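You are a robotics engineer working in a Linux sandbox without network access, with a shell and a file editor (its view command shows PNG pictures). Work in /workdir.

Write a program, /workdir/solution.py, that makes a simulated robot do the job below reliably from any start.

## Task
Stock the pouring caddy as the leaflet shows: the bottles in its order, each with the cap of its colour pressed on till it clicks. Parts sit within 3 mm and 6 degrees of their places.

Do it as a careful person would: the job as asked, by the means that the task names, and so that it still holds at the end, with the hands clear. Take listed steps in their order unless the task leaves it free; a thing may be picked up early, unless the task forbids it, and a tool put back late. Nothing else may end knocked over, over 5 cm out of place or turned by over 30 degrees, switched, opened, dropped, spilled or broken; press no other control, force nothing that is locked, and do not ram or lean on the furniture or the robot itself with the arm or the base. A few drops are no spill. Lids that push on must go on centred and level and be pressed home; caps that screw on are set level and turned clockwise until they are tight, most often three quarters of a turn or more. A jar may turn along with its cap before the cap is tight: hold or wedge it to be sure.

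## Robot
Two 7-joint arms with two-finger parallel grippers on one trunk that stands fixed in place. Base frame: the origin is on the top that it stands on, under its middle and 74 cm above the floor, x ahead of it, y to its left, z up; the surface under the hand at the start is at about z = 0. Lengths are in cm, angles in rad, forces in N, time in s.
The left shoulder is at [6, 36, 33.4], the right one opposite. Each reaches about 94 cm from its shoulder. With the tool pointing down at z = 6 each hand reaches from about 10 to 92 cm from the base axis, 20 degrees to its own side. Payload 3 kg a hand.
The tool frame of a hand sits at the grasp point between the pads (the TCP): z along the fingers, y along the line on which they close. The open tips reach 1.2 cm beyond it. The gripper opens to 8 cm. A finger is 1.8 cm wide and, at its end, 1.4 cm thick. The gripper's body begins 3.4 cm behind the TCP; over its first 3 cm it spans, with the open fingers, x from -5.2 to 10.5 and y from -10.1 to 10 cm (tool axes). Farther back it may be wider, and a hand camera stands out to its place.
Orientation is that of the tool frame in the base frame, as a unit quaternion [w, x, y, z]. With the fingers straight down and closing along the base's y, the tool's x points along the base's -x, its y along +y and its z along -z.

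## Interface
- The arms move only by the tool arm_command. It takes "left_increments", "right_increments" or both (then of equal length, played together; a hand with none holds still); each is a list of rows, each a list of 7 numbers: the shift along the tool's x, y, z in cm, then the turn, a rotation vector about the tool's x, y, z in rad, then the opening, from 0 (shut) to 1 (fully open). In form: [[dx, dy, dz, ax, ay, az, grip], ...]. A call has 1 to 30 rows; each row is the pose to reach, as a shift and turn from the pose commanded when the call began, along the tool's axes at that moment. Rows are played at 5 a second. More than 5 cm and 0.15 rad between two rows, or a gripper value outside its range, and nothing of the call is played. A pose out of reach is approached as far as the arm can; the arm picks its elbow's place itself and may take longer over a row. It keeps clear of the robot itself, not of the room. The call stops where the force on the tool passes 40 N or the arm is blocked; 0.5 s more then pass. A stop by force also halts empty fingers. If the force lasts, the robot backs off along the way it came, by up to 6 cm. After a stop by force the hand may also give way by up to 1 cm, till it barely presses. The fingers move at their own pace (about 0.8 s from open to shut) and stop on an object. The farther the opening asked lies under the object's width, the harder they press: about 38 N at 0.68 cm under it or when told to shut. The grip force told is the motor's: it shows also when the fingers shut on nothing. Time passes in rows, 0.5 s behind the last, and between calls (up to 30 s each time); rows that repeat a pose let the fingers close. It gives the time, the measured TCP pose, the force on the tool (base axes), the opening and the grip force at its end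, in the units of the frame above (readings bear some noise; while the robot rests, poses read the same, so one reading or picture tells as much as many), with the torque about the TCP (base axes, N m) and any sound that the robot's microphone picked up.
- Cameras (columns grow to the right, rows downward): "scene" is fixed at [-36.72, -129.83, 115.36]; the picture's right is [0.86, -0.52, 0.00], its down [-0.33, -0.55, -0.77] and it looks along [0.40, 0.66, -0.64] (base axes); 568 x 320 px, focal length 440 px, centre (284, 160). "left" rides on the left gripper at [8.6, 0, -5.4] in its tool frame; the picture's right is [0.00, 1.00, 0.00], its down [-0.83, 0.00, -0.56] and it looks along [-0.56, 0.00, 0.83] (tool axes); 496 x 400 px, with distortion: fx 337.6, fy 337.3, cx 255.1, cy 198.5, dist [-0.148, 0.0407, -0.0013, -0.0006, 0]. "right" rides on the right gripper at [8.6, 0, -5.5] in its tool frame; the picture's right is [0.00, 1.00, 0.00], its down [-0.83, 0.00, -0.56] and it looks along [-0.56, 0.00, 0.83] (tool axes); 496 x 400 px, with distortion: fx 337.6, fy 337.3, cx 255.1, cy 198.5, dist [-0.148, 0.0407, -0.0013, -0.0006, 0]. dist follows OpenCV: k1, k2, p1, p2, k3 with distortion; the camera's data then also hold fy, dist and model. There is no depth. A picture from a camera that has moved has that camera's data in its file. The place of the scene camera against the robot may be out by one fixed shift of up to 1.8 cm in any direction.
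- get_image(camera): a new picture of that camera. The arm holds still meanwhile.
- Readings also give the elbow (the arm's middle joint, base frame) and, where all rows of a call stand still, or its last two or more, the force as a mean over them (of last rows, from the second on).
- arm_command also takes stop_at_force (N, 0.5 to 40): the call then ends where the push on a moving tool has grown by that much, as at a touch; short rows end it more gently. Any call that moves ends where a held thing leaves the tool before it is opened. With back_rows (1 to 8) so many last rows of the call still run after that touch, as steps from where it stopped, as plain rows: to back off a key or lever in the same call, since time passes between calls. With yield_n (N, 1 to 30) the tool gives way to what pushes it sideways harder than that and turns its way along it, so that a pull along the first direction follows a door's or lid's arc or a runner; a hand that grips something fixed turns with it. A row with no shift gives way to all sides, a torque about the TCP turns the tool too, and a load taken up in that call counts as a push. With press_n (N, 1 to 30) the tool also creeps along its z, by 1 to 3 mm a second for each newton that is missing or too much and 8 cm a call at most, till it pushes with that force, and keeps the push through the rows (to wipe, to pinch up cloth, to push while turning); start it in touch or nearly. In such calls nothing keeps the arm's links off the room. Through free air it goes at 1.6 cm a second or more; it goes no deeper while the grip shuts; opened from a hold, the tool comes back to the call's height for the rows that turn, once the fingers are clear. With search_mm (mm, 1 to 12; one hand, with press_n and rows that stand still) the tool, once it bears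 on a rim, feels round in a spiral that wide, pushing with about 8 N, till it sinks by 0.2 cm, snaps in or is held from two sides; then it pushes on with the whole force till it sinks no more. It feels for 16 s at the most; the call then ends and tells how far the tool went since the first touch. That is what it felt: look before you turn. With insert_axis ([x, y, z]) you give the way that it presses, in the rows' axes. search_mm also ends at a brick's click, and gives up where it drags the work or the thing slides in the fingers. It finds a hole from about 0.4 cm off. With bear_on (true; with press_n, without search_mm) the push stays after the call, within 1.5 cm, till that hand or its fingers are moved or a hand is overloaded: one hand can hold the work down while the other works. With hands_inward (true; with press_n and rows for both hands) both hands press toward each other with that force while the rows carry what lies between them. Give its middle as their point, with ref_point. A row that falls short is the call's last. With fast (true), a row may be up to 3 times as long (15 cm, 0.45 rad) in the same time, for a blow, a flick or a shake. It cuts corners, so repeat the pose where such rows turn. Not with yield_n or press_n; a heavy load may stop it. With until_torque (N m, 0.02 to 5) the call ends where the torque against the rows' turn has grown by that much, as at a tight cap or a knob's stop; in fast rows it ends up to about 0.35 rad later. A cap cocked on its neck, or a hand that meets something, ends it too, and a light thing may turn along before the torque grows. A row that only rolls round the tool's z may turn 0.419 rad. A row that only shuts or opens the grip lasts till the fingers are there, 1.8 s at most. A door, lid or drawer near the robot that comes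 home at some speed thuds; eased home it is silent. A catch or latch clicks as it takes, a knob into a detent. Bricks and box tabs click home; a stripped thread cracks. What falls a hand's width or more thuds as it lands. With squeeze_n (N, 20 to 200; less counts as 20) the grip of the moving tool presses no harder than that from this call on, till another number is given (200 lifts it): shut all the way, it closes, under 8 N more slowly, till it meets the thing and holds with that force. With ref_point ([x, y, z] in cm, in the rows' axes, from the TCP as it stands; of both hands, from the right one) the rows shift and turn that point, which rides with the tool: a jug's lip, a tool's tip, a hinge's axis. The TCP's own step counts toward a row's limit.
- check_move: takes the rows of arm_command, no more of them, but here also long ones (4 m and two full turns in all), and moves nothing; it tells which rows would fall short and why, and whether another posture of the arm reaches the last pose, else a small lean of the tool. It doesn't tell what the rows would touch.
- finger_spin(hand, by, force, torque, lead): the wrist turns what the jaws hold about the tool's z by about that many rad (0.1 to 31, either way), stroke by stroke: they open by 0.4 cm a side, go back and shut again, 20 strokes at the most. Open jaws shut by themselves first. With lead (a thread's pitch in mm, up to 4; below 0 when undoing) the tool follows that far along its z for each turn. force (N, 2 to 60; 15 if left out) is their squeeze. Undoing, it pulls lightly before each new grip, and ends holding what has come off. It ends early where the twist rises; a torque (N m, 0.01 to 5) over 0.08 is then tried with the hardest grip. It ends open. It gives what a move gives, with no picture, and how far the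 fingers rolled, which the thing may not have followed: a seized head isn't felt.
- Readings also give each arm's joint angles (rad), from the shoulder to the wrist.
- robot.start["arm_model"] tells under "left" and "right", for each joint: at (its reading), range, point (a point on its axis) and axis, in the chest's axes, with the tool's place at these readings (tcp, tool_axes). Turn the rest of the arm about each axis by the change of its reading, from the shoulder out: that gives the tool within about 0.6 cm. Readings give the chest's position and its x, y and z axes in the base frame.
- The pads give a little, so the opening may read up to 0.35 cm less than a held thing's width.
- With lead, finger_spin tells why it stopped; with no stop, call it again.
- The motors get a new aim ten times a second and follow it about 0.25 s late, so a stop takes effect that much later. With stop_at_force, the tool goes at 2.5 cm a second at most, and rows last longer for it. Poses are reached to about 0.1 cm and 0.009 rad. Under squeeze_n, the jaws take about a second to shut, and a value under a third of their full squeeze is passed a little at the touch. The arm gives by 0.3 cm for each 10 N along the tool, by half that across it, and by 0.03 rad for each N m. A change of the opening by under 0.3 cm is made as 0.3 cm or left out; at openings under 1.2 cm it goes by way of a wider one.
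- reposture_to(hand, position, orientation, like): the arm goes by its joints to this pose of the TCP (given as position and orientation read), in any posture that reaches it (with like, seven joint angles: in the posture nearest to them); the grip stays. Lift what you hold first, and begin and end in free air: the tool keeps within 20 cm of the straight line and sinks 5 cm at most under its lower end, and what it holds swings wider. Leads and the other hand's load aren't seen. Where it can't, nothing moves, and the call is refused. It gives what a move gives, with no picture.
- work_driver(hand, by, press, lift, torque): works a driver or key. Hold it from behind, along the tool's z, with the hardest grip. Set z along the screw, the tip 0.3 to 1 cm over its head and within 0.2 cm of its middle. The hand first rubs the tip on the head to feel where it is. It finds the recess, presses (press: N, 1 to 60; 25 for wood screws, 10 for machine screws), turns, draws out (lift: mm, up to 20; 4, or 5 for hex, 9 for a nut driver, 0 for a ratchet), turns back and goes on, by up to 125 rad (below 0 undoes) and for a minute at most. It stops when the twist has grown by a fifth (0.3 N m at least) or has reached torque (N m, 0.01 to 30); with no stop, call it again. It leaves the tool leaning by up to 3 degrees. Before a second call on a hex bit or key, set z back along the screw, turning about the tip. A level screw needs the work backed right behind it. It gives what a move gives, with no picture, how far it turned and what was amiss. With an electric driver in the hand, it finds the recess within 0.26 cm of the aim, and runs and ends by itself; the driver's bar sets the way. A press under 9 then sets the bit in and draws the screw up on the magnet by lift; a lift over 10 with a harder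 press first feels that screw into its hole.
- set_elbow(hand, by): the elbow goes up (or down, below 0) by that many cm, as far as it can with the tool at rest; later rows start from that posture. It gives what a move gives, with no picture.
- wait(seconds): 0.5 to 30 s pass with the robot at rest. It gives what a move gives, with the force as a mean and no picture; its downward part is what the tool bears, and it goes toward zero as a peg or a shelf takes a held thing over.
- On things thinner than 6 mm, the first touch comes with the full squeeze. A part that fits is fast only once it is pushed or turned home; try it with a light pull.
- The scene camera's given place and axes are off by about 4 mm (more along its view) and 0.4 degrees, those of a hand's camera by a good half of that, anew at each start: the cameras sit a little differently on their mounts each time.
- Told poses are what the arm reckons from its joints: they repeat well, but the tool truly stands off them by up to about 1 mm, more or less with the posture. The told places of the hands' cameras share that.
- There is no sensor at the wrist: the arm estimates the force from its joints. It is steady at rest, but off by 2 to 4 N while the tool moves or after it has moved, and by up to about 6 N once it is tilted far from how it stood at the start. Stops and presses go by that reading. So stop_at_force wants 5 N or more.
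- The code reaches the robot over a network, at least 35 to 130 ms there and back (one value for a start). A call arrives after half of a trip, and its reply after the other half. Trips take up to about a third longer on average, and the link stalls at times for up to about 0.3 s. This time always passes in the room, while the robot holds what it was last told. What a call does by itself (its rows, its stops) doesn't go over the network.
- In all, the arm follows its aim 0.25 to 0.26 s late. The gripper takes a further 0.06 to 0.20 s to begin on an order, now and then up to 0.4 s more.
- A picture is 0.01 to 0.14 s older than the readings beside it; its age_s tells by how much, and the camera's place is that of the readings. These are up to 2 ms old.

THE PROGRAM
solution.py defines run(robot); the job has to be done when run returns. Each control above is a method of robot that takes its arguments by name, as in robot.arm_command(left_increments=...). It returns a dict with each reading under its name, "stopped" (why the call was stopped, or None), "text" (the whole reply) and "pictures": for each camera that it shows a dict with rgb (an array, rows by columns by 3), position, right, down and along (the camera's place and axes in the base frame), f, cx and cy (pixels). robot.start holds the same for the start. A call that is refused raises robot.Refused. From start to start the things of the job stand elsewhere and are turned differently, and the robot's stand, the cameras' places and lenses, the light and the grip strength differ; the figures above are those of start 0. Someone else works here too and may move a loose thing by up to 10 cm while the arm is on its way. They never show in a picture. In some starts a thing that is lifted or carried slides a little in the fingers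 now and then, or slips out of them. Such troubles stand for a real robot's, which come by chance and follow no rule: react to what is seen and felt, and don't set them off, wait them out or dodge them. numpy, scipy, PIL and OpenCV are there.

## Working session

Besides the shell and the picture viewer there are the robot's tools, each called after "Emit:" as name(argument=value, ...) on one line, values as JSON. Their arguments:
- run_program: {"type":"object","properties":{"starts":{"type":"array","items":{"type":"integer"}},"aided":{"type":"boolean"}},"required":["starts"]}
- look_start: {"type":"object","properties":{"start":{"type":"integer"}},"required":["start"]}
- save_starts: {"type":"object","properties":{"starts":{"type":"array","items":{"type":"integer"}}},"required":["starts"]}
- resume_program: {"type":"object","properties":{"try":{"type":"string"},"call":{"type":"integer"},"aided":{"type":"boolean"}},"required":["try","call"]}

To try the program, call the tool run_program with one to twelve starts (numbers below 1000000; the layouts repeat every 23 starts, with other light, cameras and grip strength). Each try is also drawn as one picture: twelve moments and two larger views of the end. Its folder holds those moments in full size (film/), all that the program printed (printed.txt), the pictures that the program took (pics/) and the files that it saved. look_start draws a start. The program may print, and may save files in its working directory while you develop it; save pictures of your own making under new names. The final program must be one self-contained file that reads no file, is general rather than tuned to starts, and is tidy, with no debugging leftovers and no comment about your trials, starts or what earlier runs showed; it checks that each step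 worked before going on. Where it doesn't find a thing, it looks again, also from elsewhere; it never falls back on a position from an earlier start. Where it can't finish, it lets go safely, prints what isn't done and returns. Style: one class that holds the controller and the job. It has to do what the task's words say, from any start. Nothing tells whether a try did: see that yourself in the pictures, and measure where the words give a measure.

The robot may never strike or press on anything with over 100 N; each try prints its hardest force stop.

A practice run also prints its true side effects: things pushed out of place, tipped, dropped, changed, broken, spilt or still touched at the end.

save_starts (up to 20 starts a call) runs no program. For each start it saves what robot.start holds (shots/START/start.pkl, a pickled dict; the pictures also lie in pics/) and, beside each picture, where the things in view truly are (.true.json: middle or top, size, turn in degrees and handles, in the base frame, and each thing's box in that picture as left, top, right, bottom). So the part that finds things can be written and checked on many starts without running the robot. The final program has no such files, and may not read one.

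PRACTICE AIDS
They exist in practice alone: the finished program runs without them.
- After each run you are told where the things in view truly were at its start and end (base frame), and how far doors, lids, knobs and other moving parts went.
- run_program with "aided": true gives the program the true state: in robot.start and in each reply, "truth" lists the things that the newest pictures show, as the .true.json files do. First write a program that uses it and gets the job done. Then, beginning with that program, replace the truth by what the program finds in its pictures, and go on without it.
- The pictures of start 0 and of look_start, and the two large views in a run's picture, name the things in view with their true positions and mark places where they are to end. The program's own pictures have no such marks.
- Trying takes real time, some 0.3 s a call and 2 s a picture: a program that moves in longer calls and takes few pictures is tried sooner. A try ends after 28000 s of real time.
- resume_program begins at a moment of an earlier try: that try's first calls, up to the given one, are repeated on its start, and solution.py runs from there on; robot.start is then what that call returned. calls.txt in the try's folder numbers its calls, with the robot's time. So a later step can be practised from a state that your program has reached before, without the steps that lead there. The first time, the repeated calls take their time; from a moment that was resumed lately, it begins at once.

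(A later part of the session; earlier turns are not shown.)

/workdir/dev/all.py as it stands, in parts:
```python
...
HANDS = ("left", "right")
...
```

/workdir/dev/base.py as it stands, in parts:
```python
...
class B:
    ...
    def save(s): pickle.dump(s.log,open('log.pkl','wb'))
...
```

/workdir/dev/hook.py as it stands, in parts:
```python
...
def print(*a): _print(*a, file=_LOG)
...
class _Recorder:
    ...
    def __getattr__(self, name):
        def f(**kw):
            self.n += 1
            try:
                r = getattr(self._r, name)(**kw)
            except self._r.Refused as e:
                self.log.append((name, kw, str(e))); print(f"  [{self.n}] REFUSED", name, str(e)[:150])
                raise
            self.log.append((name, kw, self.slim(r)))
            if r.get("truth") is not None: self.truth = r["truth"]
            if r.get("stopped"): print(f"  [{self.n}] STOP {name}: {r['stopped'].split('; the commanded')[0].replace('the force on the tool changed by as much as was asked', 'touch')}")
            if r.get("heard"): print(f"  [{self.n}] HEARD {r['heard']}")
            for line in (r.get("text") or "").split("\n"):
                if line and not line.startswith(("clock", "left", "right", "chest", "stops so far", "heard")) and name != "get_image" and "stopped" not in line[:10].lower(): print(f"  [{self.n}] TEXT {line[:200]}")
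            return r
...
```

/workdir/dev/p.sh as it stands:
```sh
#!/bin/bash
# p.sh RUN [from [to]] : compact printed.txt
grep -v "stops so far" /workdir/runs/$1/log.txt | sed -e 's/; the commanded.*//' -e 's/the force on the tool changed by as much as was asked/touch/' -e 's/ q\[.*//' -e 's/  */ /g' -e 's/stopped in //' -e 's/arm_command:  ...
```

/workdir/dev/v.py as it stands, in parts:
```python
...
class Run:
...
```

```bash
cd /workdir/dev && cat > t46.py <<'E'
from v import *
D=[]
for d in sorted(glob.glob('/workdir/runs/01[467]_start*')):
    R=Run(os.path.basename(d)); q={}; seen=[]
    for n,(nm,kw,r) in enumerate(R.log):
        q0=dict(q)
        if isinstance(r,dict):
            for h in HANDS:
                if h+'_joint angles' in r: q[h]=np.array(r[h+'_joint angles'])
        if nm=='reposture_to':
            h=kw['hand']; g=np.array(kw['like']); bad=isinstance(r,str)
            if bad and any(np.abs(g-x).max()<.1 for x in seen): continue
            if bad: seen.append(g)
            D.append((bad,h=='left',*q0[h],*g,*(q[h] if not bad else g)))
D=np.array(D); np.save('/tmp/D.npy',D); bad=D[:,0]>0; a,g,e=D[:,2:9],D[:,9:16],D[:,16:]
print(len(D),bad.sum())
def table(x,y,xb,yb,flag):
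    print('      ',*[f'{b:7.1f}' for b in yb[:-1]])
    for i in range(len(xb)-1):
        row=[]
        for j in range(len(yb)-1):
            m=(x>=xb[i])&(x<xb[i+1])&(y>=yb[j])&(y<yb[j+1]); row.append(f'{flag[m].sum():3d}/{m.sum():<4d}'[:8] if m.any() else ' '*8)
        print(f'{xb[i]:5.1f} ',''.join(row))
table(np.abs(g[:,4]),g[:,5],[0,.5,.9,1.2,1.5,1.9,2.3,2.6,3],[-.6,-.35,-.1,.2,.5,.9,1.5,2.5],bad)
print('drift>0.25'); table(np.abs(g[:,4]),g[:,5],[0,.5,.9,1.2,1.5,1.9,2.3,2.6,3],[-.6,-.35,-.1,.2,.5,.9,1.5,2.5],np.abs(e-g).max(1)>.25)
m=(np.abs(g[:,4])>1.1)&(g[:,5]<.6); bad=bad[m]; g=g[m]
table(np.abs(g[:,1]),g[:,3],[0,.15,.3,.6,2],[.4,1.5,2,2.25,2.5,2.75,3.1],bad)
E
python3 t46.py
```

```text
7653 155
          -0.6    -0.3    -0.1     0.2     0.5     0.9     1.5
  0.0            0/2     0/17    0/144   4/1704 12/2789  4/614 
  0.5            0/2     1/36    3/82    0/239   7/530   5/111 
  0.9            2/8     9/25    2/55    1/64    1/174   4/27  
  1.2    0/1     0/6     1/29    3/56    1/36    3/32    0/13  
  1.5    1/11    4/35    9/113   3/70    0/30    0/3           
  1.9    8/38    9/69    4/59    2/26    0/8     0/3           
  2.3   14/98    8/58    2/23    0/6     0/9     0/5     0/1   
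  2.6   25/152   3/35    0/3     0/2                           
drift>0.25
          -0.6    -0.3    -0.1     0.2     0.5     0.9     1.5
  0.0            0/2     0/17    1/144  37/1704 32/2789  3/614 
  0.5            0/2     0/36    3/82    4/239   5/530   0/111 
  0.9            0/8     1/25    1/55    0/64    2/174   1/27  
  1.2    0/1     0/6     3/29    1/56    0/36    0/32    0/13  
  1.5    0/11    1/35    6/113   2/70    0/30    0/3           
  1.9    0/38    2/69    0/59    0/26    0/8     1/3           
  2.3    2/98    3/58    1/23    0/6     0/9     0/5     0/1   
  2.6    0/152   3/35    0/3     1/2                           
           0.4     1.5     2.0     2.2     2.5     2.8
  0.0            1/7     1/23   20/128  10/131  10/29  
  0.1    0/1     0/8     2/27    8/72   12/142   6/40  
  0.3    0/5     0/10    0/22    3/45    9/73    9/56  
  0.6            0/13    0/18    3/24    2/46    9/36  
```

```bash
cd /workdir && f(){ grep -n "$2" runs/017_start$1/log.txt | head -1 | cut -d: -f1; }; show(){ n=$(f $1 "$2"); echo "--- $1 $2"; sed -n "$((n-$3)),$((n+$4))p" runs/017_start$1/log.txt | sed -e 's/; the commanded.*//' -e 's/the force on the tool changed by as much as was asked/touch/' -e 's/  */ /g' -e 's/\[ /[/g' | grep -v "TEXT\|settle" | cut -c1-185; }; show 1 "green cap: stopped" 7 6; show 5 "orange bottle does not go in" 14 16; show 15 "red cap does not go in" 12 3; show 15 "red cap: the right arm falls" 5 1
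```

```text
--- 1 green cap: stopped
 [518] locate green cap [0. 0.45] [57.03 -44.54 0.85] lean 90 level True base None cpu 6
 [522] resight green cap 0.42 d [0.01 0.06 0. 1.1 -0.18 0. ]
 [522] face green cap [0.42 0. ] lean 90 -> 90 
 [522] pick green cap [57.05 -44.51 0.85] right lean 45 w1.7 cost 5.5 q[-0.31 0.14 0.15 2.48 -2.19 0.39 -0.49] cpu 0.1
 [527] resight green cap 0.30 d [-0.01 -0.06 0.07 0.12 -0.02 0. ]
 [530] resight green cap 0.42 d [0.01 0.06 -0.07 0.96 -0.16 0. ]
 [531] STOP arm_command: stopped in row 5 (right hand): touch
green cap: stopped in row 5 (right hand): touch
== [533] t=828 real=995 green cap
 [533] pick green cap [57.04 -44.53 0.85] right lean 45 w1.7 cost 5.7 q[0.28 0.16 -0.44 2.46 -2.26 0.31 -0.38] cpu 0.1
 [537] resight green cap 0.31 d [-0. -0.02 0.11 1.05 -0.18 0. ]
 [540] resight green cap 0.50 d [0.01 0.03 -0.08 -1.72 0.29 -0. ]
 [541] STOP arm_command: stopped in row 5 (right hand): touch
green cap: stopped in row 5 (right hand): touch
--- 5 orange bottle does not go in
orange bottle: the orange bottle is not in the fingers
== [369] t=590 real=676 orange bottle
 [379] locate orange bottle [0. 0.46] [35.28 54.2 1.8 ] lean 90 level True base None orange bottle err [-0.02 0. 0.1 ] tilt 91 cpu 8
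 [379] pick orange bottle [35.28 54.2 1.8 ] left lean 55 w2.26 cost 4.8 q[-1.08 0.04 -0.04 2.67 0.97 1.17 0.34] cpu 0.1
 [384] resight orange bottle 0.47 d [-0.02 0.05 0. -0. -0. -0. ]
 [387] resight orange bottle 0.41 d [0. -0.01 0.08 0.19 0.07 -0. ]
 [390] put seat [18.25 18.52 1.1 ] cost 5.3 q[-1.2 1.41 1.84 2.8 -0.68 1.68 -1.85]
 [398] aim [0.09 0.22] gap 2.19 dgrip [-0.43 -0.04 -0.5 ] [-0.17 -5.72 0.13] dhost [0. 0. 0.] orange bottle err [0.36 -0.01 0.81] tilt 12 brown caddy err [0.15 -0.01 0. ] tilt 0
 [401] aim [0.12 0.17] gap 2.19 dgrip [-0.01 0. -0.01] [-0.6 -0.35 0.34] dhost [-0.05 -0.05 0. ] orange bottle err [0.25 -0.12 0.8 ] tilt 7 brown caddy err [0.1 -0.07 0. ] tilt 0
 [407] STOP arm_command: stopped in row 2 (left hand): the force on the tool passed its limit at 40 N (the readings are from after the stop)
 [409] STOP arm_command: stopped in row 2 (left hand): touch
orange bottle: the orange bottle does not go in
== [410] t=674 real=796 orange bottle
 [410] put seat [18.21 18.46 1.1 ] cost 5.8 q[-1.26 1.32 1.91 2.86 -0.7 1.59 -1.89]
 [413] aim [0.05 0.16] gap 2.21 dgrip [-0.55 -0.04 -0.9 ] [0.11 -2.01 -0.03] dhost [0. 0. 0.] orange bottle err [0.39 -0.15 1.35] tilt 16 brown caddy err [0.1 -0.07 0. ] tilt 0
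 [414] STOP arm_command: stopped in row 8 (left hand): the force on the tool passed its limit at 40 N (the readings are from after the stop)
orange bottle: stopped in row 8 (left hand): the force on the tool passed its limit at 40 N (the readings are from after the stop)
== [415] t=682 real=810 orange bottle
orange bottle: there is no place for the orange bottle
== [415] t=682 real=832 orange bottle
orange bottle: there is no place for the orange bottle
== [415] t=682 real=854 orange bottle
orange bottle: there is no place for the orange bottle
== [415] t=682 real=876 orange bottle
orange bottle: there is no place for the orange bottle
== [415] t=682 real=898 orange bottle
orange bottle: there is no place for the orange bottle
== [415] t=682 real=920 orange bottle
--- 15 red cap does not go in
 [352] face red cap [0. -0.13] lean 90 -> 90 red cap err [-0.13 0.01 0.05] tilt 88
 [352] pick red cap [48.57 -44.89 0.85] right lean 45 w1.7 cost 5.5 q[-0.32 0.47 0.08 1.92 0.05 1.53 0.06] cpu 0.1
 [356] resight red cap 0.63 d [0.03 -0.01 0.11 0.1 0.35 -0. ]
 [359] resight red cap 0.62 d [-0.04 0.01 0. -0.37 -1.26 -0. ]
 [362] put seat [35.43 -1.72 9.1 ] cost 5.7 q[-0.99 1.09 1.41 2.61 -0.62 0.52 -1.15]
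 [369] aim [0.45 0.6 ] gap 1.57 dgrip [0.12 -0. 0.24] [0.01 -8.06 -0.04] dhost [-0.03 -0.07 0.03] red cap err [-0.16 0.11 0.01] tilt 2 red bottle err [0.01 -0.09 0.03] tilt 0
 [372] aim [0.32 0.39] gap 1.57 dgrip [-0.01 -0. -0.01] [0.01 -0.08 -0. ] dhost [-0.02 0. 0. ] red cap err [-0.19 0.12 -0.1 ] tilt 6 red bottle err [-0.01 -0.09 0.03] tilt 0
 [374] STOP arm_command: stopped in row 3 (right hand): touch
 [376] STOP arm_command: stopped in row 2 (right hand): touch
red cap: the red cap does not go in
== [377] t=547 real=711 red cap
 [377] put seat [35.39 -1.79 9.13] cost 4.8 q[0.03 0.37 0.74 2.1 0.08 1.32 -2.63]
 [381] aim [0.32 0.5 ] gap 1.57 dgrip [-0.17 -0. 0. ] [0.01 5.94 0.02] dhost [-0.04 0.08 -0.01] red cap err [-0.33 -0.05 -0.05] tilt 6 red bottle err [-0.05 -0.01 0.02] tilt 0
--- 15 red cap: the right arm falls
== [405] t=609 real=855 red cap
 [405] put stopover [37.15 32.96 0.85] cost 11.6 q[0.76 0.84 0.29 1.43 0.89 0.94 1.16]
 [409] aim [0.18 0.17] gap 1.54 dgrip [-0. 0. -0.] [-0.01 -0.06 -0.01] dhost None red cap err [-0.34 0.23 0.77] tilt 7 
 [412] aim [0.18 0.19] gap 1.54 dgrip [-0. 0. -0.] [-0. -0.03 -0. ] dhost None red cap err [-0.32 0.2 0.82] tilt 7 
 [413] SHORT [0.78 0.08 -0.38 -0. 0. 0. ] [0.77 1.11 0.31 1.29 0.88 0.86 1.05]
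red cap: the right arm falls short
 [414] SHORT [-0.8 -0. 0.35 0.01 -0. 0. ] [0.74 0.87 0.32 1.42 0.86 0.93 1.16]
```

```bash
cd /workdir && grep -h "aim" runs/017_start*/log.txt | grep " cap err" | awk '{for(i=1;i<=NF;i++) if($i=="gap") print $(i+1)}' | sort | uniq -c | tr '\n' ';'; echo; W=200 dev/p.sh 017_start15 377 404 | grep -v "TEXT\|^==" | cut -c1-190; cat dev/zz.py | head -20; cd dev; python3 v.py 017_start15 359,369,372,381,409,412 3 1.6 draw crop=123,130,373,330
```

```text
      4 1.48;      2 1.51;      2 1.52;     12 1.54;     12 1.55;      1 1.56;      8 1.57;      2 1.59;      2 1.61;      4 1.62;      2 2.39;      6 2.40;      2 2.41;
 [377] put seat [35.39 -1.79 9.13] cost 4.8
 [381] aim [0.32 0.5 ] gap 1.57 dgrip [-0.17 -0. 0. ] [0.01 5.94 0.02] dhost [-0.04 0.08 -0.01] red cap err [-0.33 -0.05 -0.05] tilt 6 red bottle err [-0.05 -0.01 0.02] tilt 0
 [384] aim [0.33 0.67] gap 1.57 dgrip [0.04 -0. 0.1 ] [-0.03 -5.11 0.07] dhost [0.06 0.01 0.04] red cap err [-0.33 -0.08 -0.03] tilt 0 red bottle err [0.01 0. 0.06] tilt 0
 [389] settle x4 miss [-0.07 0. -0.07] rot [-0.09 -0.3 -0.01] 
 [390] STOP row 3 (right hand): touch
red cap: the red cap does not go in
 [393] SHORT [-0.15 -0.09 0.44 -0. -0. 0. ] [0.01 0.39 0.77 2.1 0.07 1.33 -2.62]
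 [393] put seat [35.41 -1.7 9.16] cost 4.3
 [396] aim [0.11 0.3 ] gap 1.54 dgrip [-0.21 -0. -0.33] [0.03 -1.26 -0.02] dhost [-0.04 0. -0.03] red cap err [0.62 0.22 -0.19] tilt 66 red bottle err [-0.03 0. 0.03] tilt 0
 [399] aim [0.23 0.31] gap 1.54 dgrip [-0.15 0. -0.15] [-0.02 1.6 0.01] dhost [-0.01 0.01 0.03] red cap err [0.55 0.18 0.05] tilt 64 red bottle err [-0.04 0.01 0.05] tilt 0
 [401] settle x1 miss [-0.01 0.03 -0.05] rot [0.05 0.05 -0.09] 
 [402] STOP row 4 (right hand): touch
 [404] STOP row 3 (right hand): touch
red cap: the red cap does not go in
"zz.py half cols RUN:call:idx ... : zoom round a thing, with its outline as known before the fit"
from v import *
ims=[]; half=int(sys.argv[1]); W=135; sc=W/half; runs={}
for spec in sys.argv[3:]:
    run,n,i=spec.split(':'); R=runs.setdefault(run,None) or Run(run); runs[run]=R; n=max(k for k in R.shots if k<=int(n)); P=R.picture(n); c=R.world(n); t=c.stock[int(i)]
    if c.load and c.load.thing is t: t=c.held()
    u=P.project([t.middle])[0]; M=np.array([[-sc,0,W+sc*u[0]],[0,-sc,W+sc*u[1]]])
    im=cv2.warpAffine(P.data['rgb'],M,(2*W,2*W),flags=cv2.INTER_CUBIC)
    for q in P.project(outline(P,t,c.solids(t))[0])[::2]: cv2.circle(im,tuple(np.int32(M@[*q,1])),1,(0,255,0),-1)
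    cv2.putText(im,f'{run[9:]}:{n}',(3,14),0,.5,(255,0,0),1); ims.append(im)
mont(ims,int(sys.argv[2]),'/workdir/pics/m.png',1)
```

View /workdir/pics/m.png

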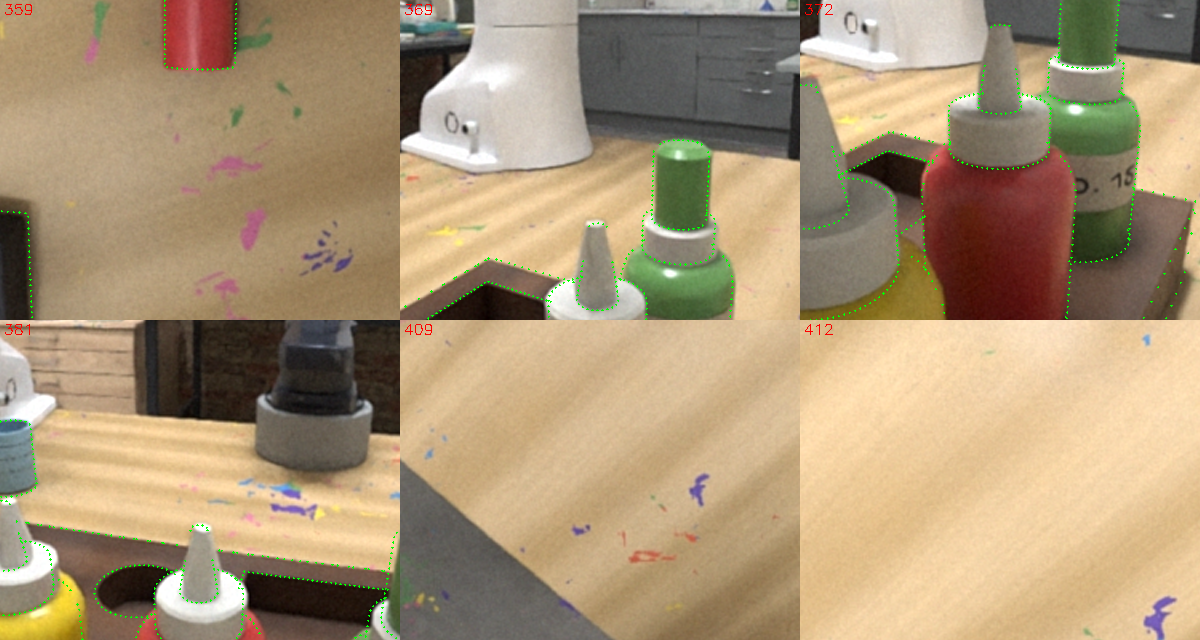

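```bash
cd /workdir && wc -l src/*.py && cat src/50_motion.py
```

```text
   158 src/10_geometry.py
   168 src/20_arms.py
   263 src/30_kit.py
   382 src/40_vision.py
   226 src/50_motion.py
   243 src/60_seeing.py
   319 src/70_handling.py
   110 src/80_job.py
  1869 total
# ------------------------------------------------------------------------ controller and job

CRUISE = 13.5  # Height above which hands and loads cross the table.
ATTEMPTS, PASSES = 10, 3
# Until the room has been seen, the arms keep out of the far part of the table and from beside it.
UNSEEN_ROOM = [box((64, -200, 0), (200, 200, 200)), box((CLEAR_AHEAD, -200, 0), (200, 200, 30)), *sides(-44, 44)]
# A way to bring a hand down on a thing in that pose: from which posture, with the other arm in which,
# and the direction from which it makes the last stretch.
Reach = namedtuple("Reach", "cost hand grip pose posture park lift")
Load = namedtuple("Load", "thing hand grip")


class Setback(Exception):
    """A step did not work."""


class CaddyStocker:
    """Drives the robot and does the job."""

    def __init__(self, robot):
        self.robot = robot
        self.reading = dict(robot.start)
        self.rng = np.random.default_rng(0)
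        self.opening = dict.fromkeys(HANDS, FULL_GAP)
        self.mount = {hand: CAMERA.copy() for hand in HANDS}
        self.wood = dict.fromkeys(HANDS, WOOD)
        self.pad_views = {hand: [] for hand in HANDS}
        self.shunned = {hand: [] for hand in HANDS}
        self.caddy, self.rack, self.leaflet = Thing(CADDY, "brown"), Thing(RACK, "wood"), Thing(LEAFLET, "white")
        self.stock = stock_list(self.caddy)
        self.things = [self.caddy, self.rack, self.leaflet, *self.stock]
        self.room_solids = UNSEEN_ROOM
        self.grid = self.free = None         # Points on the table, and which of them have nothing strange on them.
        self.way_out = {}                    # For a hand that is down, how it came there.
        self.load = None
        self.last_seen = {}
        self.missed = defaultdict(list)      # For a thing, the poses in which the fingers did not get it.
        self.faced = set()                   # Hollow things of which it is known where their mouths are.
        self.faint = set()                   # Things that are hard to see, so that not seeing them means little.
        self.given_up = set()                # Lost things that have been searched for in vain.
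        self.done = set()
        self.setbacks = self.misses = 0      # Setbacks with the thing that is due, and since the last pick.
        self.heard = ""

    # ---- talking to the robot

    def call(self, control, **arguments):
        """Runs a control and returns why it was stopped, if it was."""
        try:
            reply = getattr(self.robot, control)(**arguments)
        except self.robot.Refused as refusal:
            raise Setback(f"{control} was refused: {refusal}") from refusal
        self.reading.update(reply)
        self.heard += reply.get("heard") or ""
        return reply["stopped"]

    def read(self, hand, name):
        return np.array(self.reading[f"{hand}_{name}"], float)

    def tool(self, hand):
        pose = shift(*self.read(hand, "position"))
        pose[:3, :3] = Rotation.from_quat(np.roll(self.read(hand, "orientation"), -1)).as_matrix()
        return pose

    def posture(self, hand):
        return self.read(hand, "joint angles")

    def play(self, hand, steps, **options):
        rows = [[*map(float, step), self.opening[hand] / FULL_GAP] for step in steps]
        return self.call("arm_command", **{f"{hand}_increments": rows}, **options)

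    def glide(self, hand, *goals, stride=3.0, start=None, **options):
        """Moves the tool along straight lines through the goals, by at most stride for each row; tells why it did not arrive.

        The moves count from where the tool is, or from start: where it would be if nothing pressed on it.
        """
        rows, start = [np.zeros(6)], self.tool(hand) if start is None else start
        for goal in goals:
            way = six_of(inverse(start) @ goal) - rows[-1]
            count = int(max(norm(way[:3]) / stride, norm(way[3:]) / min(0.1, stride / 5))) + 1
            rows += list(rows[-1] + np.linspace(0, way, min(count, 30 // len(goals)) + 1)[1:])
        stopped = self.play(hand, rows[1:], **options)
        miss = six_of(inverse(goals[-1]) @ self.tool(hand))
        return stopped or (norm(miss[:3]) > 0.45 or norm(miss[3:]) > 0.04) and f"the {hand} arm falls short"

    def approach(self, hand, *goals, **options):
        """Like glide, but not to arrive is a setback, after which the arm shuns that posture."""
        if stopped := self.glide(hand, *goals, **options):
            self.shunned[hand].append(self.posture(hand))
            raise Setback(stopped)

    def set_fingers(self, hand, opening, **options):
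        self.opening[hand] = float(np.clip(opening, 0, FULL_GAP))
        self.play(hand, [np.zeros(6)], **options)

    # ---- planning motions

    def solids(self, *without):
        return [solid for thing in self.things if thing.pose is not None and thing not in without for solid in thing.solids]

    def scene(self, hand, other, level, *without):
        """The solids and the zones that an arm must keep clear of, with the other in that posture and the table at that level."""
        arm = arm_solids(OTHER[hand], other)
        return (Solids(TRUNK + arm + self.room_solids + self.solids(*without) + [floor_at(level)]),
                Solids(FOOT_ZONES + [solid._replace(pad=solid.pad + BERTH) for solid in arm]))

    def spheres(self, hand):
        """The hand, with its load."""
        spheres = hand_spheres(self.opening[hand])
        return with_load(spheres, self.load.thing, self.load.grip) if self.load and self.load.hand == hand else spheres

    def is_at(self, hand, posture):
        return np.abs(self.posture(hand) - posture).max() < 0.2

    def parks(self, hand):
        """Where the arm can wait, the nearest first."""
        return sorted(PARKS, key=lambda park: norm(park - self.posture(hand)))

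    def aversion(self, hand, postures):
        """High for postures at a joint's limit, close to the other arm, and where the robot would not go before."""
        palms = carry(link_frames(hand, postures)[:, 8], [(0, 0, -9)])[:, 0]
        costs = 3 * ramp(-norm((palms - ARM_FOOT[OTHER[hand]][:3, 3])[:, :2]), -22, 8) + 4 * np.exp(-limit_room(postures) / 0.04).sum(1)
        return costs + sum(4 * (np.abs(postures - shunned).max(1) < 0.4) for shunned in self.shunned[hand])

    def effort(self, hand, postures):
        """The cost of going to each posture."""
        is_other_parked = self.is_at(OTHER[hand], self.parks(OTHER[hand])[0])
        return posture_cost(postures, self.posture(hand)) + self.aversion(hand, postures) + 0.5 * (not is_other_parked)

    def route(self, hand, goal):
        """Postures from the present one to the goal between which the arm can swing freely, high over the table."""
        start, spheres = self.posture(hand), self.spheres(hand)
        scenes = self.scene(hand, self.posture(OTHER[hand]), 0), [Solids([floor_at(CRUISE - 1.5)])]
        vias = (start + self.rng.uniform(size=(600, 1)) * (goal - start)
                + self.rng.normal(size=(600, 7)) * np.linspace(0.15, 0.9, 600)[:, None] * (1, 1, 0.6, 1, 0.6, 0.7, 1))
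        end_room = [arm_room(hand, np.array([start, goal]), spheres, *scene) for scene in scenes]

        def passable(a, b):
            path = np.linspace(a, b, int(np.abs(b - a).max() / 0.035) + 2)
            away = np.abs(path[:, None] - (start, goal)).max(2)
            wanted = [np.minimum(1.5, (room - slack + 4 * away).min(1)) for room, slack in zip(end_room, (0.1, 1.0))]
            return all((arm_room(hand, path[first::5], spheres, *scene) >= least[first::5]).all()
                       for first in (2, 4, 0, 1, 3) if first < len(path) for scene, least in zip(scenes, wanted))

        if passable(start, goal):
            return [start, goal]
        vias = vias[limit_room(vias).min(1) > 0.1]
        nodes = np.vstack([goal, vias[np.min([arm_room(hand, vias, spheres, *scene) for scene in scenes], axis=0) > 2.5][:150]])
        to_goal = norm(nodes - goal) + 0.5 * (np.arange(len(nodes)) > 0)
        queue, reached = [(0.0, 0.0, -1, ())], set()
        for _ in range(2500):
            if not queue:
                break
            _, length, node, trail = heapq.heappop(queue)
            points = [start] + [nodes[index] for index in trail]
            if node in reached or trail and not passable(*points[-2:]):
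                continue
            if node == 0:
                return points
            reached.add(node)
            lengths = length + norm(nodes - points[-1]) + 0.5
            for index, total in enumerate(lengths):
                heapq.heappush(queue, (total + 3 * to_goal[index], total, index, trail + (index,)))
        raise Setback(f"no free way for the {hand} arm")

    def stray(self, hand, posture):
        """How far the arm's links are from where they are in that posture."""
        frames = link_frames(hand, np.array([posture, self.posture(hand)]))
        return norm(frames[0, :, :3, 3] - frames[1, :, :3, 3])[[4, 5, 8]].max()

    def reposture(self, hand, posture):
        """Goes to a posture by the joints or, where the robot refuses that, by leading the tool along the same way."""
        pose, start = tool_at(hand, posture), self.posture(hand)
        try:
            stopped = self.call("reposture_to", hand=hand, position=pose[:3, 3].tolist(), like=posture.tolist(),
                                orientation=np.roll(Rotation.from_matrix(pose[:3, :3]).as_quat(), 1).tolist())
        except Setback:
            for via in np.linspace(start, posture, int(np.abs(posture - start).max() / 0.3) + 2)[1:]:
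                if stopped := self.glide(hand, tool_at(hand, via)) or self.stray(hand, via) > 8 and "the arm strays from its way":
                    break
        if stopped:
            raise Setback(stopped)

    def swing(self, hand, goal):
        points = self.route(hand, goal)
            for posture in np.linspace(a, b, int(np.abs(b - a)[:6].max() / 0.9) + 2)[1:]:
                self.reposture(hand, posture)
        if self.stray(hand, goal) > 2.5:
            self.reposture(hand, goal)
        if self.stray(hand, goal) > 6 or norm((self.tool(hand) - tool_at(hand, goal))[:3, 3]) > 1:
            raise Setback(f"the {hand} arm has not reached its posture")

    def park(self, hand, posture):
        for _ in range(3):
            with suppress(Setback):
                if not self.is_at(hand, posture):
                    self.swing(hand, posture)
        if not self.is_at(hand, posture):
            raise Setback(f"the {hand} arm cannot get out of the way")

    def travel(self, hand, goal, park):
        """Parks the other arm and brings this one to a posture."""
        self.park(OTHER[hand], park)
        try:
            self.swing(hand, goal)
        except Setback:
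            self.shunned[hand].append(goal)
            raise

    def come_down(self, hand, goal, lift, distance, **options):
        """Brings a hand to that distance from the goal, in the direction of lift, and notes the way back."""
        hover = shift(*distance * lift) @ goal
        self.way_out.setdefault(hand, (lift, hover[2, 3], self.tool(hand)[:3, 3]))
        self.approach(hand, hover, stride=1.5, **options)

    def rise(self, hand):
        """Takes a hand back the way it came down, also if its load slips out meanwhile."""
        if hand in self.way_out:
            lift, level, start = self.way_out.pop(hand)
            for _ in range(2):
                tool = self.tool(hand)
                goals = shift(*max(level - tool[2, 3], 0) * lift / lift[2]) @ tool, shift(*start - tool[:3, 3]) @ tool
                if "left the tool" not in (self.glide(hand, *goals, stride=1.2) or ""):
                    break
```

```bash
cd /workdir && cat src/70_handling.py
```

```text
    # ---- planning picks and places

    def obstacles(self, thing):
        """What a hand at the thing must keep clear of, the arms aside."""
        return Solids(TRUNK + [zone._replace(pad=BERTH - 0.2) for zone in FOOT_ZONES] + self.room_solids + self.solids(thing))

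    def reach(self, hand, grip, thing, poses, costs=(0.0,), head_on=False):
        """The cheapest way to hold the thing by that grip in one of the poses: from straight above, or head on along the fingers."""
        poses = (np.array(poses)[:, None] @ thing.shape.turns).reshape(-1, 4, 4)
        tools = poses @ grip.pose
        costs = np.repeat(costs, len(thing.shape.turns)) + grip.cost + 3 * np.abs(tools[:, 2, 1]) + self.rng.uniform(0, 0.7 * self.setbacks)
        lifts = -tools[:, :3, 2] if head_on else np.tile(UP, (len(tools), 1))
        usable = np.flatnonzero(is_over_table(tools, grip))
        if not len(usable):
            return None
        spheres, scene = hand_spheres(opening_for(grip)), self.obstacles(thing)
        for part, least, wanted in ((spheres[:len(HAND_SPHERES)], 0.25, 0.8), (spheres[len(HAND_SPHERES):], 0.05, 0.3)):
            centres = np.hstack([carry(tools[usable], part[:, :3]) + run * lifts[usable, None] for run in np.linspace(0, thing.shape.clearing, 3)])
            gaps = scene.room(centres, np.tile(part[:, 3], 3))
            costs[usable] += 3 * np.exp(-np.maximum(gaps, 0) / wanted)
            usable = usable[gaps > least]
            if not len(usable):
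                return None
        postures, index = solve_postures(hand, tools[usable], 41)
        costs = costs[usable[index]] + self.effort(hand, postures)
        order = np.argsort(costs)
        best = np.r_[order[:300], order[300::len(order) // 400 + 1]]
        chosen = usable[index[best]]
        for park in self.parks(OTHER[hand]) if len(best) else ():
            if found := self.descent(hand, grip, thing, park, postures[best], poses[chosen], lifts[chosen], costs[best]):
                return found
        return None

    def descent(self, hand, grip, thing, park, postures, poses, lifts, costs):
        """Of the postures that hold the thing in the poses, the cheapest to which the arm can come down."""
        scene, spheres = self.scene(hand, park, 0, thing), hand_spheres(opening_for(grip))
        gaps = arm_room(hand, postures, spheres[:7], *scene)
        if gaps.max() <= 0:
            return None
        postures, poses, lifts, costs = (values[gaps > 0] for values in (postures, poses, lifts, costs + 2 * np.exp(-np.maximum(gaps, 0) / 1.5)))
        loaded, tools = with_load(spheres, thing, grip), poses @ grip.pose
        full = CRUISE - (carry(tools[0], loaded[:, :3])[:, 2] - loaded[:, 3]).min()
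        runs = np.linspace(0, max(full, 7), 13)[:, None, None]
        beyond = np.maximum(runs - thing.shape.clearing, 0)
        is_beyond = beyond.ravel() > 0
        outward = unit((tools - ARM_FOOT[hand])[:, :3, 3] * (1, 1, 0))
        for extra, slant in enumerate((0 * outward, -tools[:, :3, 2] * (1, 1, 0), outward, 2 * outward - 0.5 * UP, np.eye(3)[0] + 0 * outward)):
            paths, counts = follow(hand, postures, shifts((runs - beyond) * lifts + beyond * (UP + slant)) @ tools)
            totals, found = costs + 0.15 * (len(runs) - counts), []
            hopeful = [option for option in np.argsort(totals) if counts[option] > 4]
            for option in hopeful[:8] + hopeful[8::6]:
                if found and totals[option] > min(found)[0]:
                    break
                path, steps = paths[option, :counts[option]], slice(counts[option])
                gaps = np.where(is_beyond[steps], arm_room(hand, path, loaded, *scene), arm_room(hand, path, spheres, *scene))
                to_thing = arm_room(hand, path, spheres, Solids(replace(thing, pose=poses[option]).solids))
                is_open = np.cumprod((gaps > np.linspace(-0.2, 0.8, 13)[steps]) & (to_thing > -0.1)) > 0
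                tops = np.flatnonzero(is_open & is_beyond[steps] & (np.minimum(gaps, to_thing) > 1.5))
                if len(tops) and is_open[4]:
                    sums = costs[option] + 0.15 * (len(runs) - 1 - tops) + self.aversion(hand, path[tops])
                    found.append((sums.min(), option, tops[np.argmin(sums)]))
            if found:
                cost, option, top = min(found)
                return Reach(cost + min(extra, 1), hand, grip, poses[option], paths[option, top], park, lifts[option])
        return None

    def snatches(self, cap):
        """Ways to get a cap out of a corner with a loose grip, whichever way it lies: random tries, of which the roomiest breed."""
        low, high = np.array([(0, -1.1, -0.9, 0.5), (2 * np.pi, 1.1, 0.9, 0.85)])
        grip = Grip(shift(z=1.8) @ DOWN, 2.8, 5, True)
        spheres, scene = hand_spheres(opening_for(grip)), self.obstacles(cap)
        tries = self.rng.uniform(low, high, (2500, 4))
        for count in (80, 60, 0):
            yaws, tilts, offsets, heights = tries.T
            tools = shift(*cap.middle) @ turn("z", yaws) @ shifts(np.c_[offsets, 0 * offsets, heights]) @ turn("y", tilts) @ DOWN
            gaps = scene.room(carry(tools, spheres[:, :3]), spheres[:, 3]) - 9 * ~is_over_table(tools, grip)
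            order = np.argsort(-np.minimum(gaps, 0.6) - self.rng.uniform(0, 0.1, len(gaps)))
            tries = np.clip(tries[order[:count]].repeat(12, 0) + self.rng.normal(size=(12 * count, 4)) * (0.1, 0.07, 0.15, 0.1), low, high)
        stand_in, chosen = replace(cap, shape=replace(CAP, spins=1)), order[:240]
        poses, costs = tools[chosen] @ inverse(grip.pose), 3 * offsets[chosen] ** 2 + 3 * (heights[chosen] - 0.5)
        found = filter(None, (self.reach(hand, grip, stand_in, poses[part::2], costs[part::2], True) for hand in HANDS for part in (0, 1)))
        return [pick._replace(pose=cap.pose, grip=grip._replace(pose=inverse(cap.pose) @ pick.pose @ grip.pose)) for pick in found]

    def reach_seat(self, hand, grip, thing):
        """Like reach, for the thing's seat; what slides in far may be let go above it."""
        if grip.loose or not self.is_ready(thing):
            return None
        drops = np.arange(0, max(thing.shape.entry - 1.5, 0.1), 0.5)
        return self.reach(hand, grip, thing, [shift(z=drop) @ thing.goal for drop in drops], drops)

    def free_places(self, thing, avoid=()):
        """Places on the table where the thing can be put down, the roomy ones near the caddy first."""
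        clearance = CELL * ndimage.distance_transform_edt(np.pad(self.free, 1))[1:-1:10, 1:-1:10].ravel()
        places = self.grid[::10, ::10].reshape(-1, 3)
        around_it = Solids(self.solids(thing) + TRUNK + FOOT_ZONES + [drum(14, 0, 5, shift(*place)) for place in avoid])
        clearance = np.minimum(clearance, around_it.room(places[:, None] + UP, np.array([7.0])) + 7)
        order = np.argsort(0.5 * norm(places - self.caddy.middle) - 4 * clearance + np.abs(places[:, 0] - 35))
        chosen = []
        for place in places[order][clearance[order] > min(thing.shape.radius, 4) + 2]:
            if all(norm(place - other) > 9 for other in chosen):
                chosen.append(place)
        return chosen[:10]

    def reach_stopover(self, hand, grip, thing, avoid=()):
        """A way to put the thing down: best so that it can be seated from there, else as near to its usual rest as may be."""
        finishers, options = self.finishers(thing), []
        rank = thing.shape.best_rest(grip)
        for place in self.free_places(thing, avoid):
            for rest in thing.shape.rests[rank:max(rank + 1, 2)]:
                for angle in around(1 if thing.shape.spins == ROUND and abs(rest[2, 2]) > 0.9 else 8):
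                    pose = shift(*place) @ turn("z", angle) @ rest
                    if put := self.reach(hand, grip, thing, [pose]):
                        takes = filter(None, (self.reach(*finisher, thing, [pose], head_on=True) for finisher in finishers))
                        options.append(put._replace(cost=put.cost + min((take.cost for take in takes), default=30 + rest[2, 2] ** 2)))
            if sum(option.cost < 30 or rank or not finishers for option in options) > 2:
                break
        return min(options, key=lambda option: option.cost, default=None)

    def finishers(self, thing):
        """The hands and the usual grips with which the thing can be seated."""
        return [(hand, grip) for hand in HANDS for grip in thing.shape.grips if self.reach_seat(hand, grip, thing)]

    def plan_pick(self, thing, avoid=()):
        """The best way to take the thing: so that it can be seated at once, else, or to clear some places, for a stopover."""
        picks = []
        for choice in (thing.shape.grips, thing.shape.spare_grips):
            direct = []
            for grip, hand in itertools.product(sorted(choice, key=lambda grip: grip.cost), HANDS):
                if direct and 2 * grip.cost + 2 > min(direct)[0]:
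                    break
                if pick := self.reach(hand, grip, thing, [thing.pose], head_on=thing.base is None):
                    picks.append(pick)
                    if put := not avoid and self.reach_seat(hand, grip, thing):
                        direct.append((pick.cost + put.cost, len(picks) - 1))
            if direct:
                return picks[min(direct)[1]]
            if any(pick.cost < 9 and not thing.shape.best_rest(pick.grip) for pick in picks):
                break
        else:
            if thing.shape is CAP:
                picks += self.snatches(thing)
        for pick in sorted(picks, key=lambda pick: pick.cost + 6 * thing.shape.best_rest(pick.grip))[:6]:
            if self.reach_stopover(pick.hand, pick.grip, thing, avoid):
                return pick
        return None

    # ---- picking and placing

    def held(self):
        """The load, as it is now in the hand."""
        return replace(self.load.thing, pose=self.tool(self.load.hand) @ inverse(self.load.grip.pose))

    def settle(self, hand, goal, point, tolerance):
        """Nudges the tool until a point that rides with it is where it would be with the tool at the goal."""
        for _ in range(4):
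            tool = self.tool(hand)
            miss = (carry(goal, [point]) - carry(tool, [point]))[0]
            if norm(miss * (1, 1, 0.4)) < tolerance:
                break
            self.glide(hand, shift(*0.8 * miss) @ tool)

    def check_load(self):
        thing, hand, grip = self.load
        if not max(grip.width - (1.5 if grip.loose else 0.5), 0.08) < self.read(hand, "finger_gap") < grip.width + 0.3:
            self.last_seen[thing] = self.held().middle
            self.load = None
            raise Setback(f"the {thing} is not in the fingers")

    def pick(self, thing, way):
        _, hand, grip, pose, posture, park, lift = way
        hold, clearing = inverse(thing.pose) @ pose @ grip.pose, thing.shape.clearing
        self.travel(hand, posture, park)
        self.review(self.picture(hand), thing)
        if norm((thing.pose @ hold - pose @ grip.pose)[:3, 3]) > 1.2:
            raise Setback(f"the {thing} has shifted")
        self.opening[hand] = opening_for(grip)
        self.come_down(hand, thing.pose @ hold, lift, clearing)
        self.review(self.picture(hand), thing)
        goal = thing.pose @ hold
        self.approach(hand, shift(*(clearing - 0.5) * lift) @ goal, goal, stride=0.7, stop_at_force=7)
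        self.settle(hand, goal, np.zeros(3), 0.13)
        slack = inverse(goal) @ self.tool(hand)
        self.set_fingers(hand, 0, squeeze_n=thing.shape.squeeze)
        self.load = Load(thing, hand, grip._replace(pose=grip.pose @ shift(slack[0, 3], 0, slack[2, 3])))
        self.missed[thing].append(thing.pose)
        self.move(thing, None)
        thing.base, self.misses = None, 0
        self.check_load()
        self.missed[thing].clear()
        self.rise(hand)
        self.check_load()

    def aim(self, host):
        """Looks at the load and at what it goes into, and corrects where both are taken to be."""
        thing, hand, grip = self.load
        picture = self.picture(hand)
        self.check_load()
        spin = 0.01 * (thing.shape.spins < ROUND)
        axes = shift(*picture.tool[:3, 3]) @ turn("z", heading(picture.tool[:3, 1]) - np.pi / 2)
        kept, slid = (0.015, 0.015, 0.02, 0.008, 0.012, spin), (0.08, 0.03, 0.5, 0.01, 0.06, spin)
        found = clearest(*(sight(self.held(), [picture], self.solids(), spread, axes, TRUST) for spread in (kept, slid)))
        if found.score > 0.4 * thing.shape.sure and not grip.loose:
            self.load = Load(thing, hand, grip._replace(pose=inverse(found.pose) @ picture.tool))
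        self.review(picture, self.caddy)
        if host and host.base:
            spread = np.add(sliding(host, 0.04), (0, 0, 0.02, 0, 0, 0))
            self.move(host, fit(host, [picture], self.solids(host) + self.held().solids, spread).pose)

    def edge_in(self, rim):
        """Works a sharp-edged load over the rim, one corner first; where that meets the rim, it tries a little to the side."""
        thing, hand, grip = self.load
        corners, steps = (np.array(column) for column in zip(*thing.shape.ways_in))
        tools = rim @ steps @ grip.pose
        canted = follow(hand, np.tile(self.posture(hand), (len(tools), 1)), [tools[:, 1]] * 2)[0][:, -1]
        gaps = np.minimum(arm_room(hand, canted, hand_spheres(grip.width), *self.scene(hand, self.posture(OTHER[hand]), 0)), 20 * limit_room(canted).min(1) - 0.5)
        best = np.argmax(np.minimum(gaps, 1) - 0.1 * norm((corners - grip.pose[:3, 3])[:, :2]) + self.rng.uniform(0, 0.7 * self.misses, len(gaps)))
        if gaps[best] < 0:
            return
        aside = unit(np.cross(UP, rim[:3, :3] @ corners[best]))
        for offset in (0, 0.09, -0.09, 0.18, -0.18):
            goal = shift(*offset * aside) @ tools[best, 0]
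            self.approach(hand, shift(z=0.4 * bool(offset)) @ self.tool(hand), goal, stride=0.7)
            self.settle(hand, goal, carry(inverse(grip.pose), [corners[best]])[0], 0.045)
            _, dipped, pressed, upright, centred = tools[best] @ inverse(tools[best, 0]) @ self.tool(hand)
            if not self.glide(hand, dipped, stride=0.2, stop_at_force=6):
                self.glide(hand, pressed, stride=0.2, start=dipped)
                if not self.glide(hand, upright, centred, stride=0.2, start=pressed, stop_at_force=12):
                    return
                break
        raise Setback(f"the {thing} does not go in")

    def slide_in(self, pose, entry):
        """Lowers the load to that pose, feeling for the opening if it meets the rim."""
        thing, hand, _ = self.load
        for force in (7, 14):
            self.glide(hand, shift(z=pose[2, 3] - self.held().pose[2, 3] - 0.1) @ self.tool(hand), stride=0.4, stop_at_force=force)
            self.check_load()
            off = (self.held().pose - pose)[:3, 3]
            if off[2] < max(0.4, min(0.8, entry / 2)) and norm(off[:2]) < 0.7:
                return
            if force == 7 and off[2] > entry - 0.6 > 0:
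                self.play(hand, np.zeros((2, 6)), press_n=8, search_mm=min(4 + 2 * self.misses, 9), insert_axis=(-self.tool(hand)[2, :3]).tolist())
                self.check_load()
        raise Setback(f"the {thing} does not go in")

    def press_on(self):
        """Presses the cap in the fingers down, ever harder, until it clicks."""
        cap, hand, _ = self.load
        for force in (22, 30, 37):
            if "snap" not in self.heard:
                self.glide(hand, shift(z=-1.8) @ self.tool(hand), stride=0.15, stop_at_force=force)
        if "snap" not in self.heard:
            raise Setback(f"the {cap} has not clicked")

    def place(self, put, host):
        """Brings the load down as planned, into the host or onto the table, and lets go."""
        thing, hand, _ = self.load
        local = inverse(host.pose) @ put.pose if host else put.pose
        entry = thing.shape.entry - (put.pose - thing.goal)[2, 3] if host else 0
        self.travel(hand, put.posture, put.park)
        for height in (thing.shape.clearing, entry + 0.35):
            self.aim(host)
            pose = host.pose @ local if host else local
            self.come_down(hand, pose @ self.load.grip.pose, UP, height)
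        if host and thing.shape.corner and self.misses != 2:
            self.edge_in(shift(z=entry) @ pose)
        else:
            self.settle(hand, shift(z=height) @ pose @ self.load.grip.pose, inverse(self.load.grip.pose)[:3, 3], 0.045 if host else 0.3)
        self.heard = ""
        self.slide_in(pose, entry)
        if host and thing.shape is CAP:
            self.press_on()
            self.done.add(thing)
        self.release(thing.goal if host else pose, host)

    def release(self, pose, base):
        """Lets go of the load, which is in that pose, and takes the hand up."""
        thing, hand, grip = self.load
        self.set_fingers(hand, opening_for(grip))
        self.load, thing.base = None, base
        self.move(thing, pose)
        self.rise(hand)
        self.set_fingers(hand, FULL_GAP)

    def let_go(self):
        """Sets the load down as it is held: on a free place if the arm gets there, else where it is."""
        thing, hand, grip = self.load
        grounded = shift(z=-carry(self.held().pose, thing.shape.points)[:, 2].min()) @ self.held().pose
        centred = shift(*-self.held().middle[:2]) @ grounded
        poses = [shift(*place) @ turn("z", angle) @ centred for place in self.free_places(thing)[:4] for angle in around(4)]
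        with suppress(Setback):
            if put := poses and self.reach(hand, grip, thing, poses, np.zeros(len(poses))):
                self.travel(hand, put.posture, put.park)
                grounded = put.pose
        with suppress(Setback):
            self.come_down(hand, grounded @ grip.pose, UP, 0, stop_at_force=7)
        self.release(self.held().pose, None)
        self.move(thing, None)

    def take(self, thing):
        """Picks the thing up or, if it is hemmed in, the nearest of its neighbours that can be moved."""
        loose = [other for other in self.stock if other.pose is not None and other.base is None and other is not thing]
        for other in [thing] + sorted(loose, key=lambda other: norm(other.middle - thing.middle)):
            if norm(other.middle - thing.middle) < 22 and (way := self.plan_pick(other, [] if other is thing else [thing.middle])):
                return self.pick(other, way)
        raise Setback(f"neither hand can take the {thing} to its place")

    def deliver(self, due):
        """Seats the load if it is the thing that is due and the grip allows it, else puts it down on the table."""
        thing, hand, grip = self.load
        seat = thing is due and self.reach_seat(hand, grip, thing)
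        avoid = [] if thing is due else [due.middle]
        if stopover := (not seat or self.misses > 2) and self.reach_stopover(hand, grip, thing, avoid):
            self.place(stopover, None)
        elif seat:
            self.place(seat, thing.host)
        else:
            raise Setback(f"there is no place for the {thing}")
```

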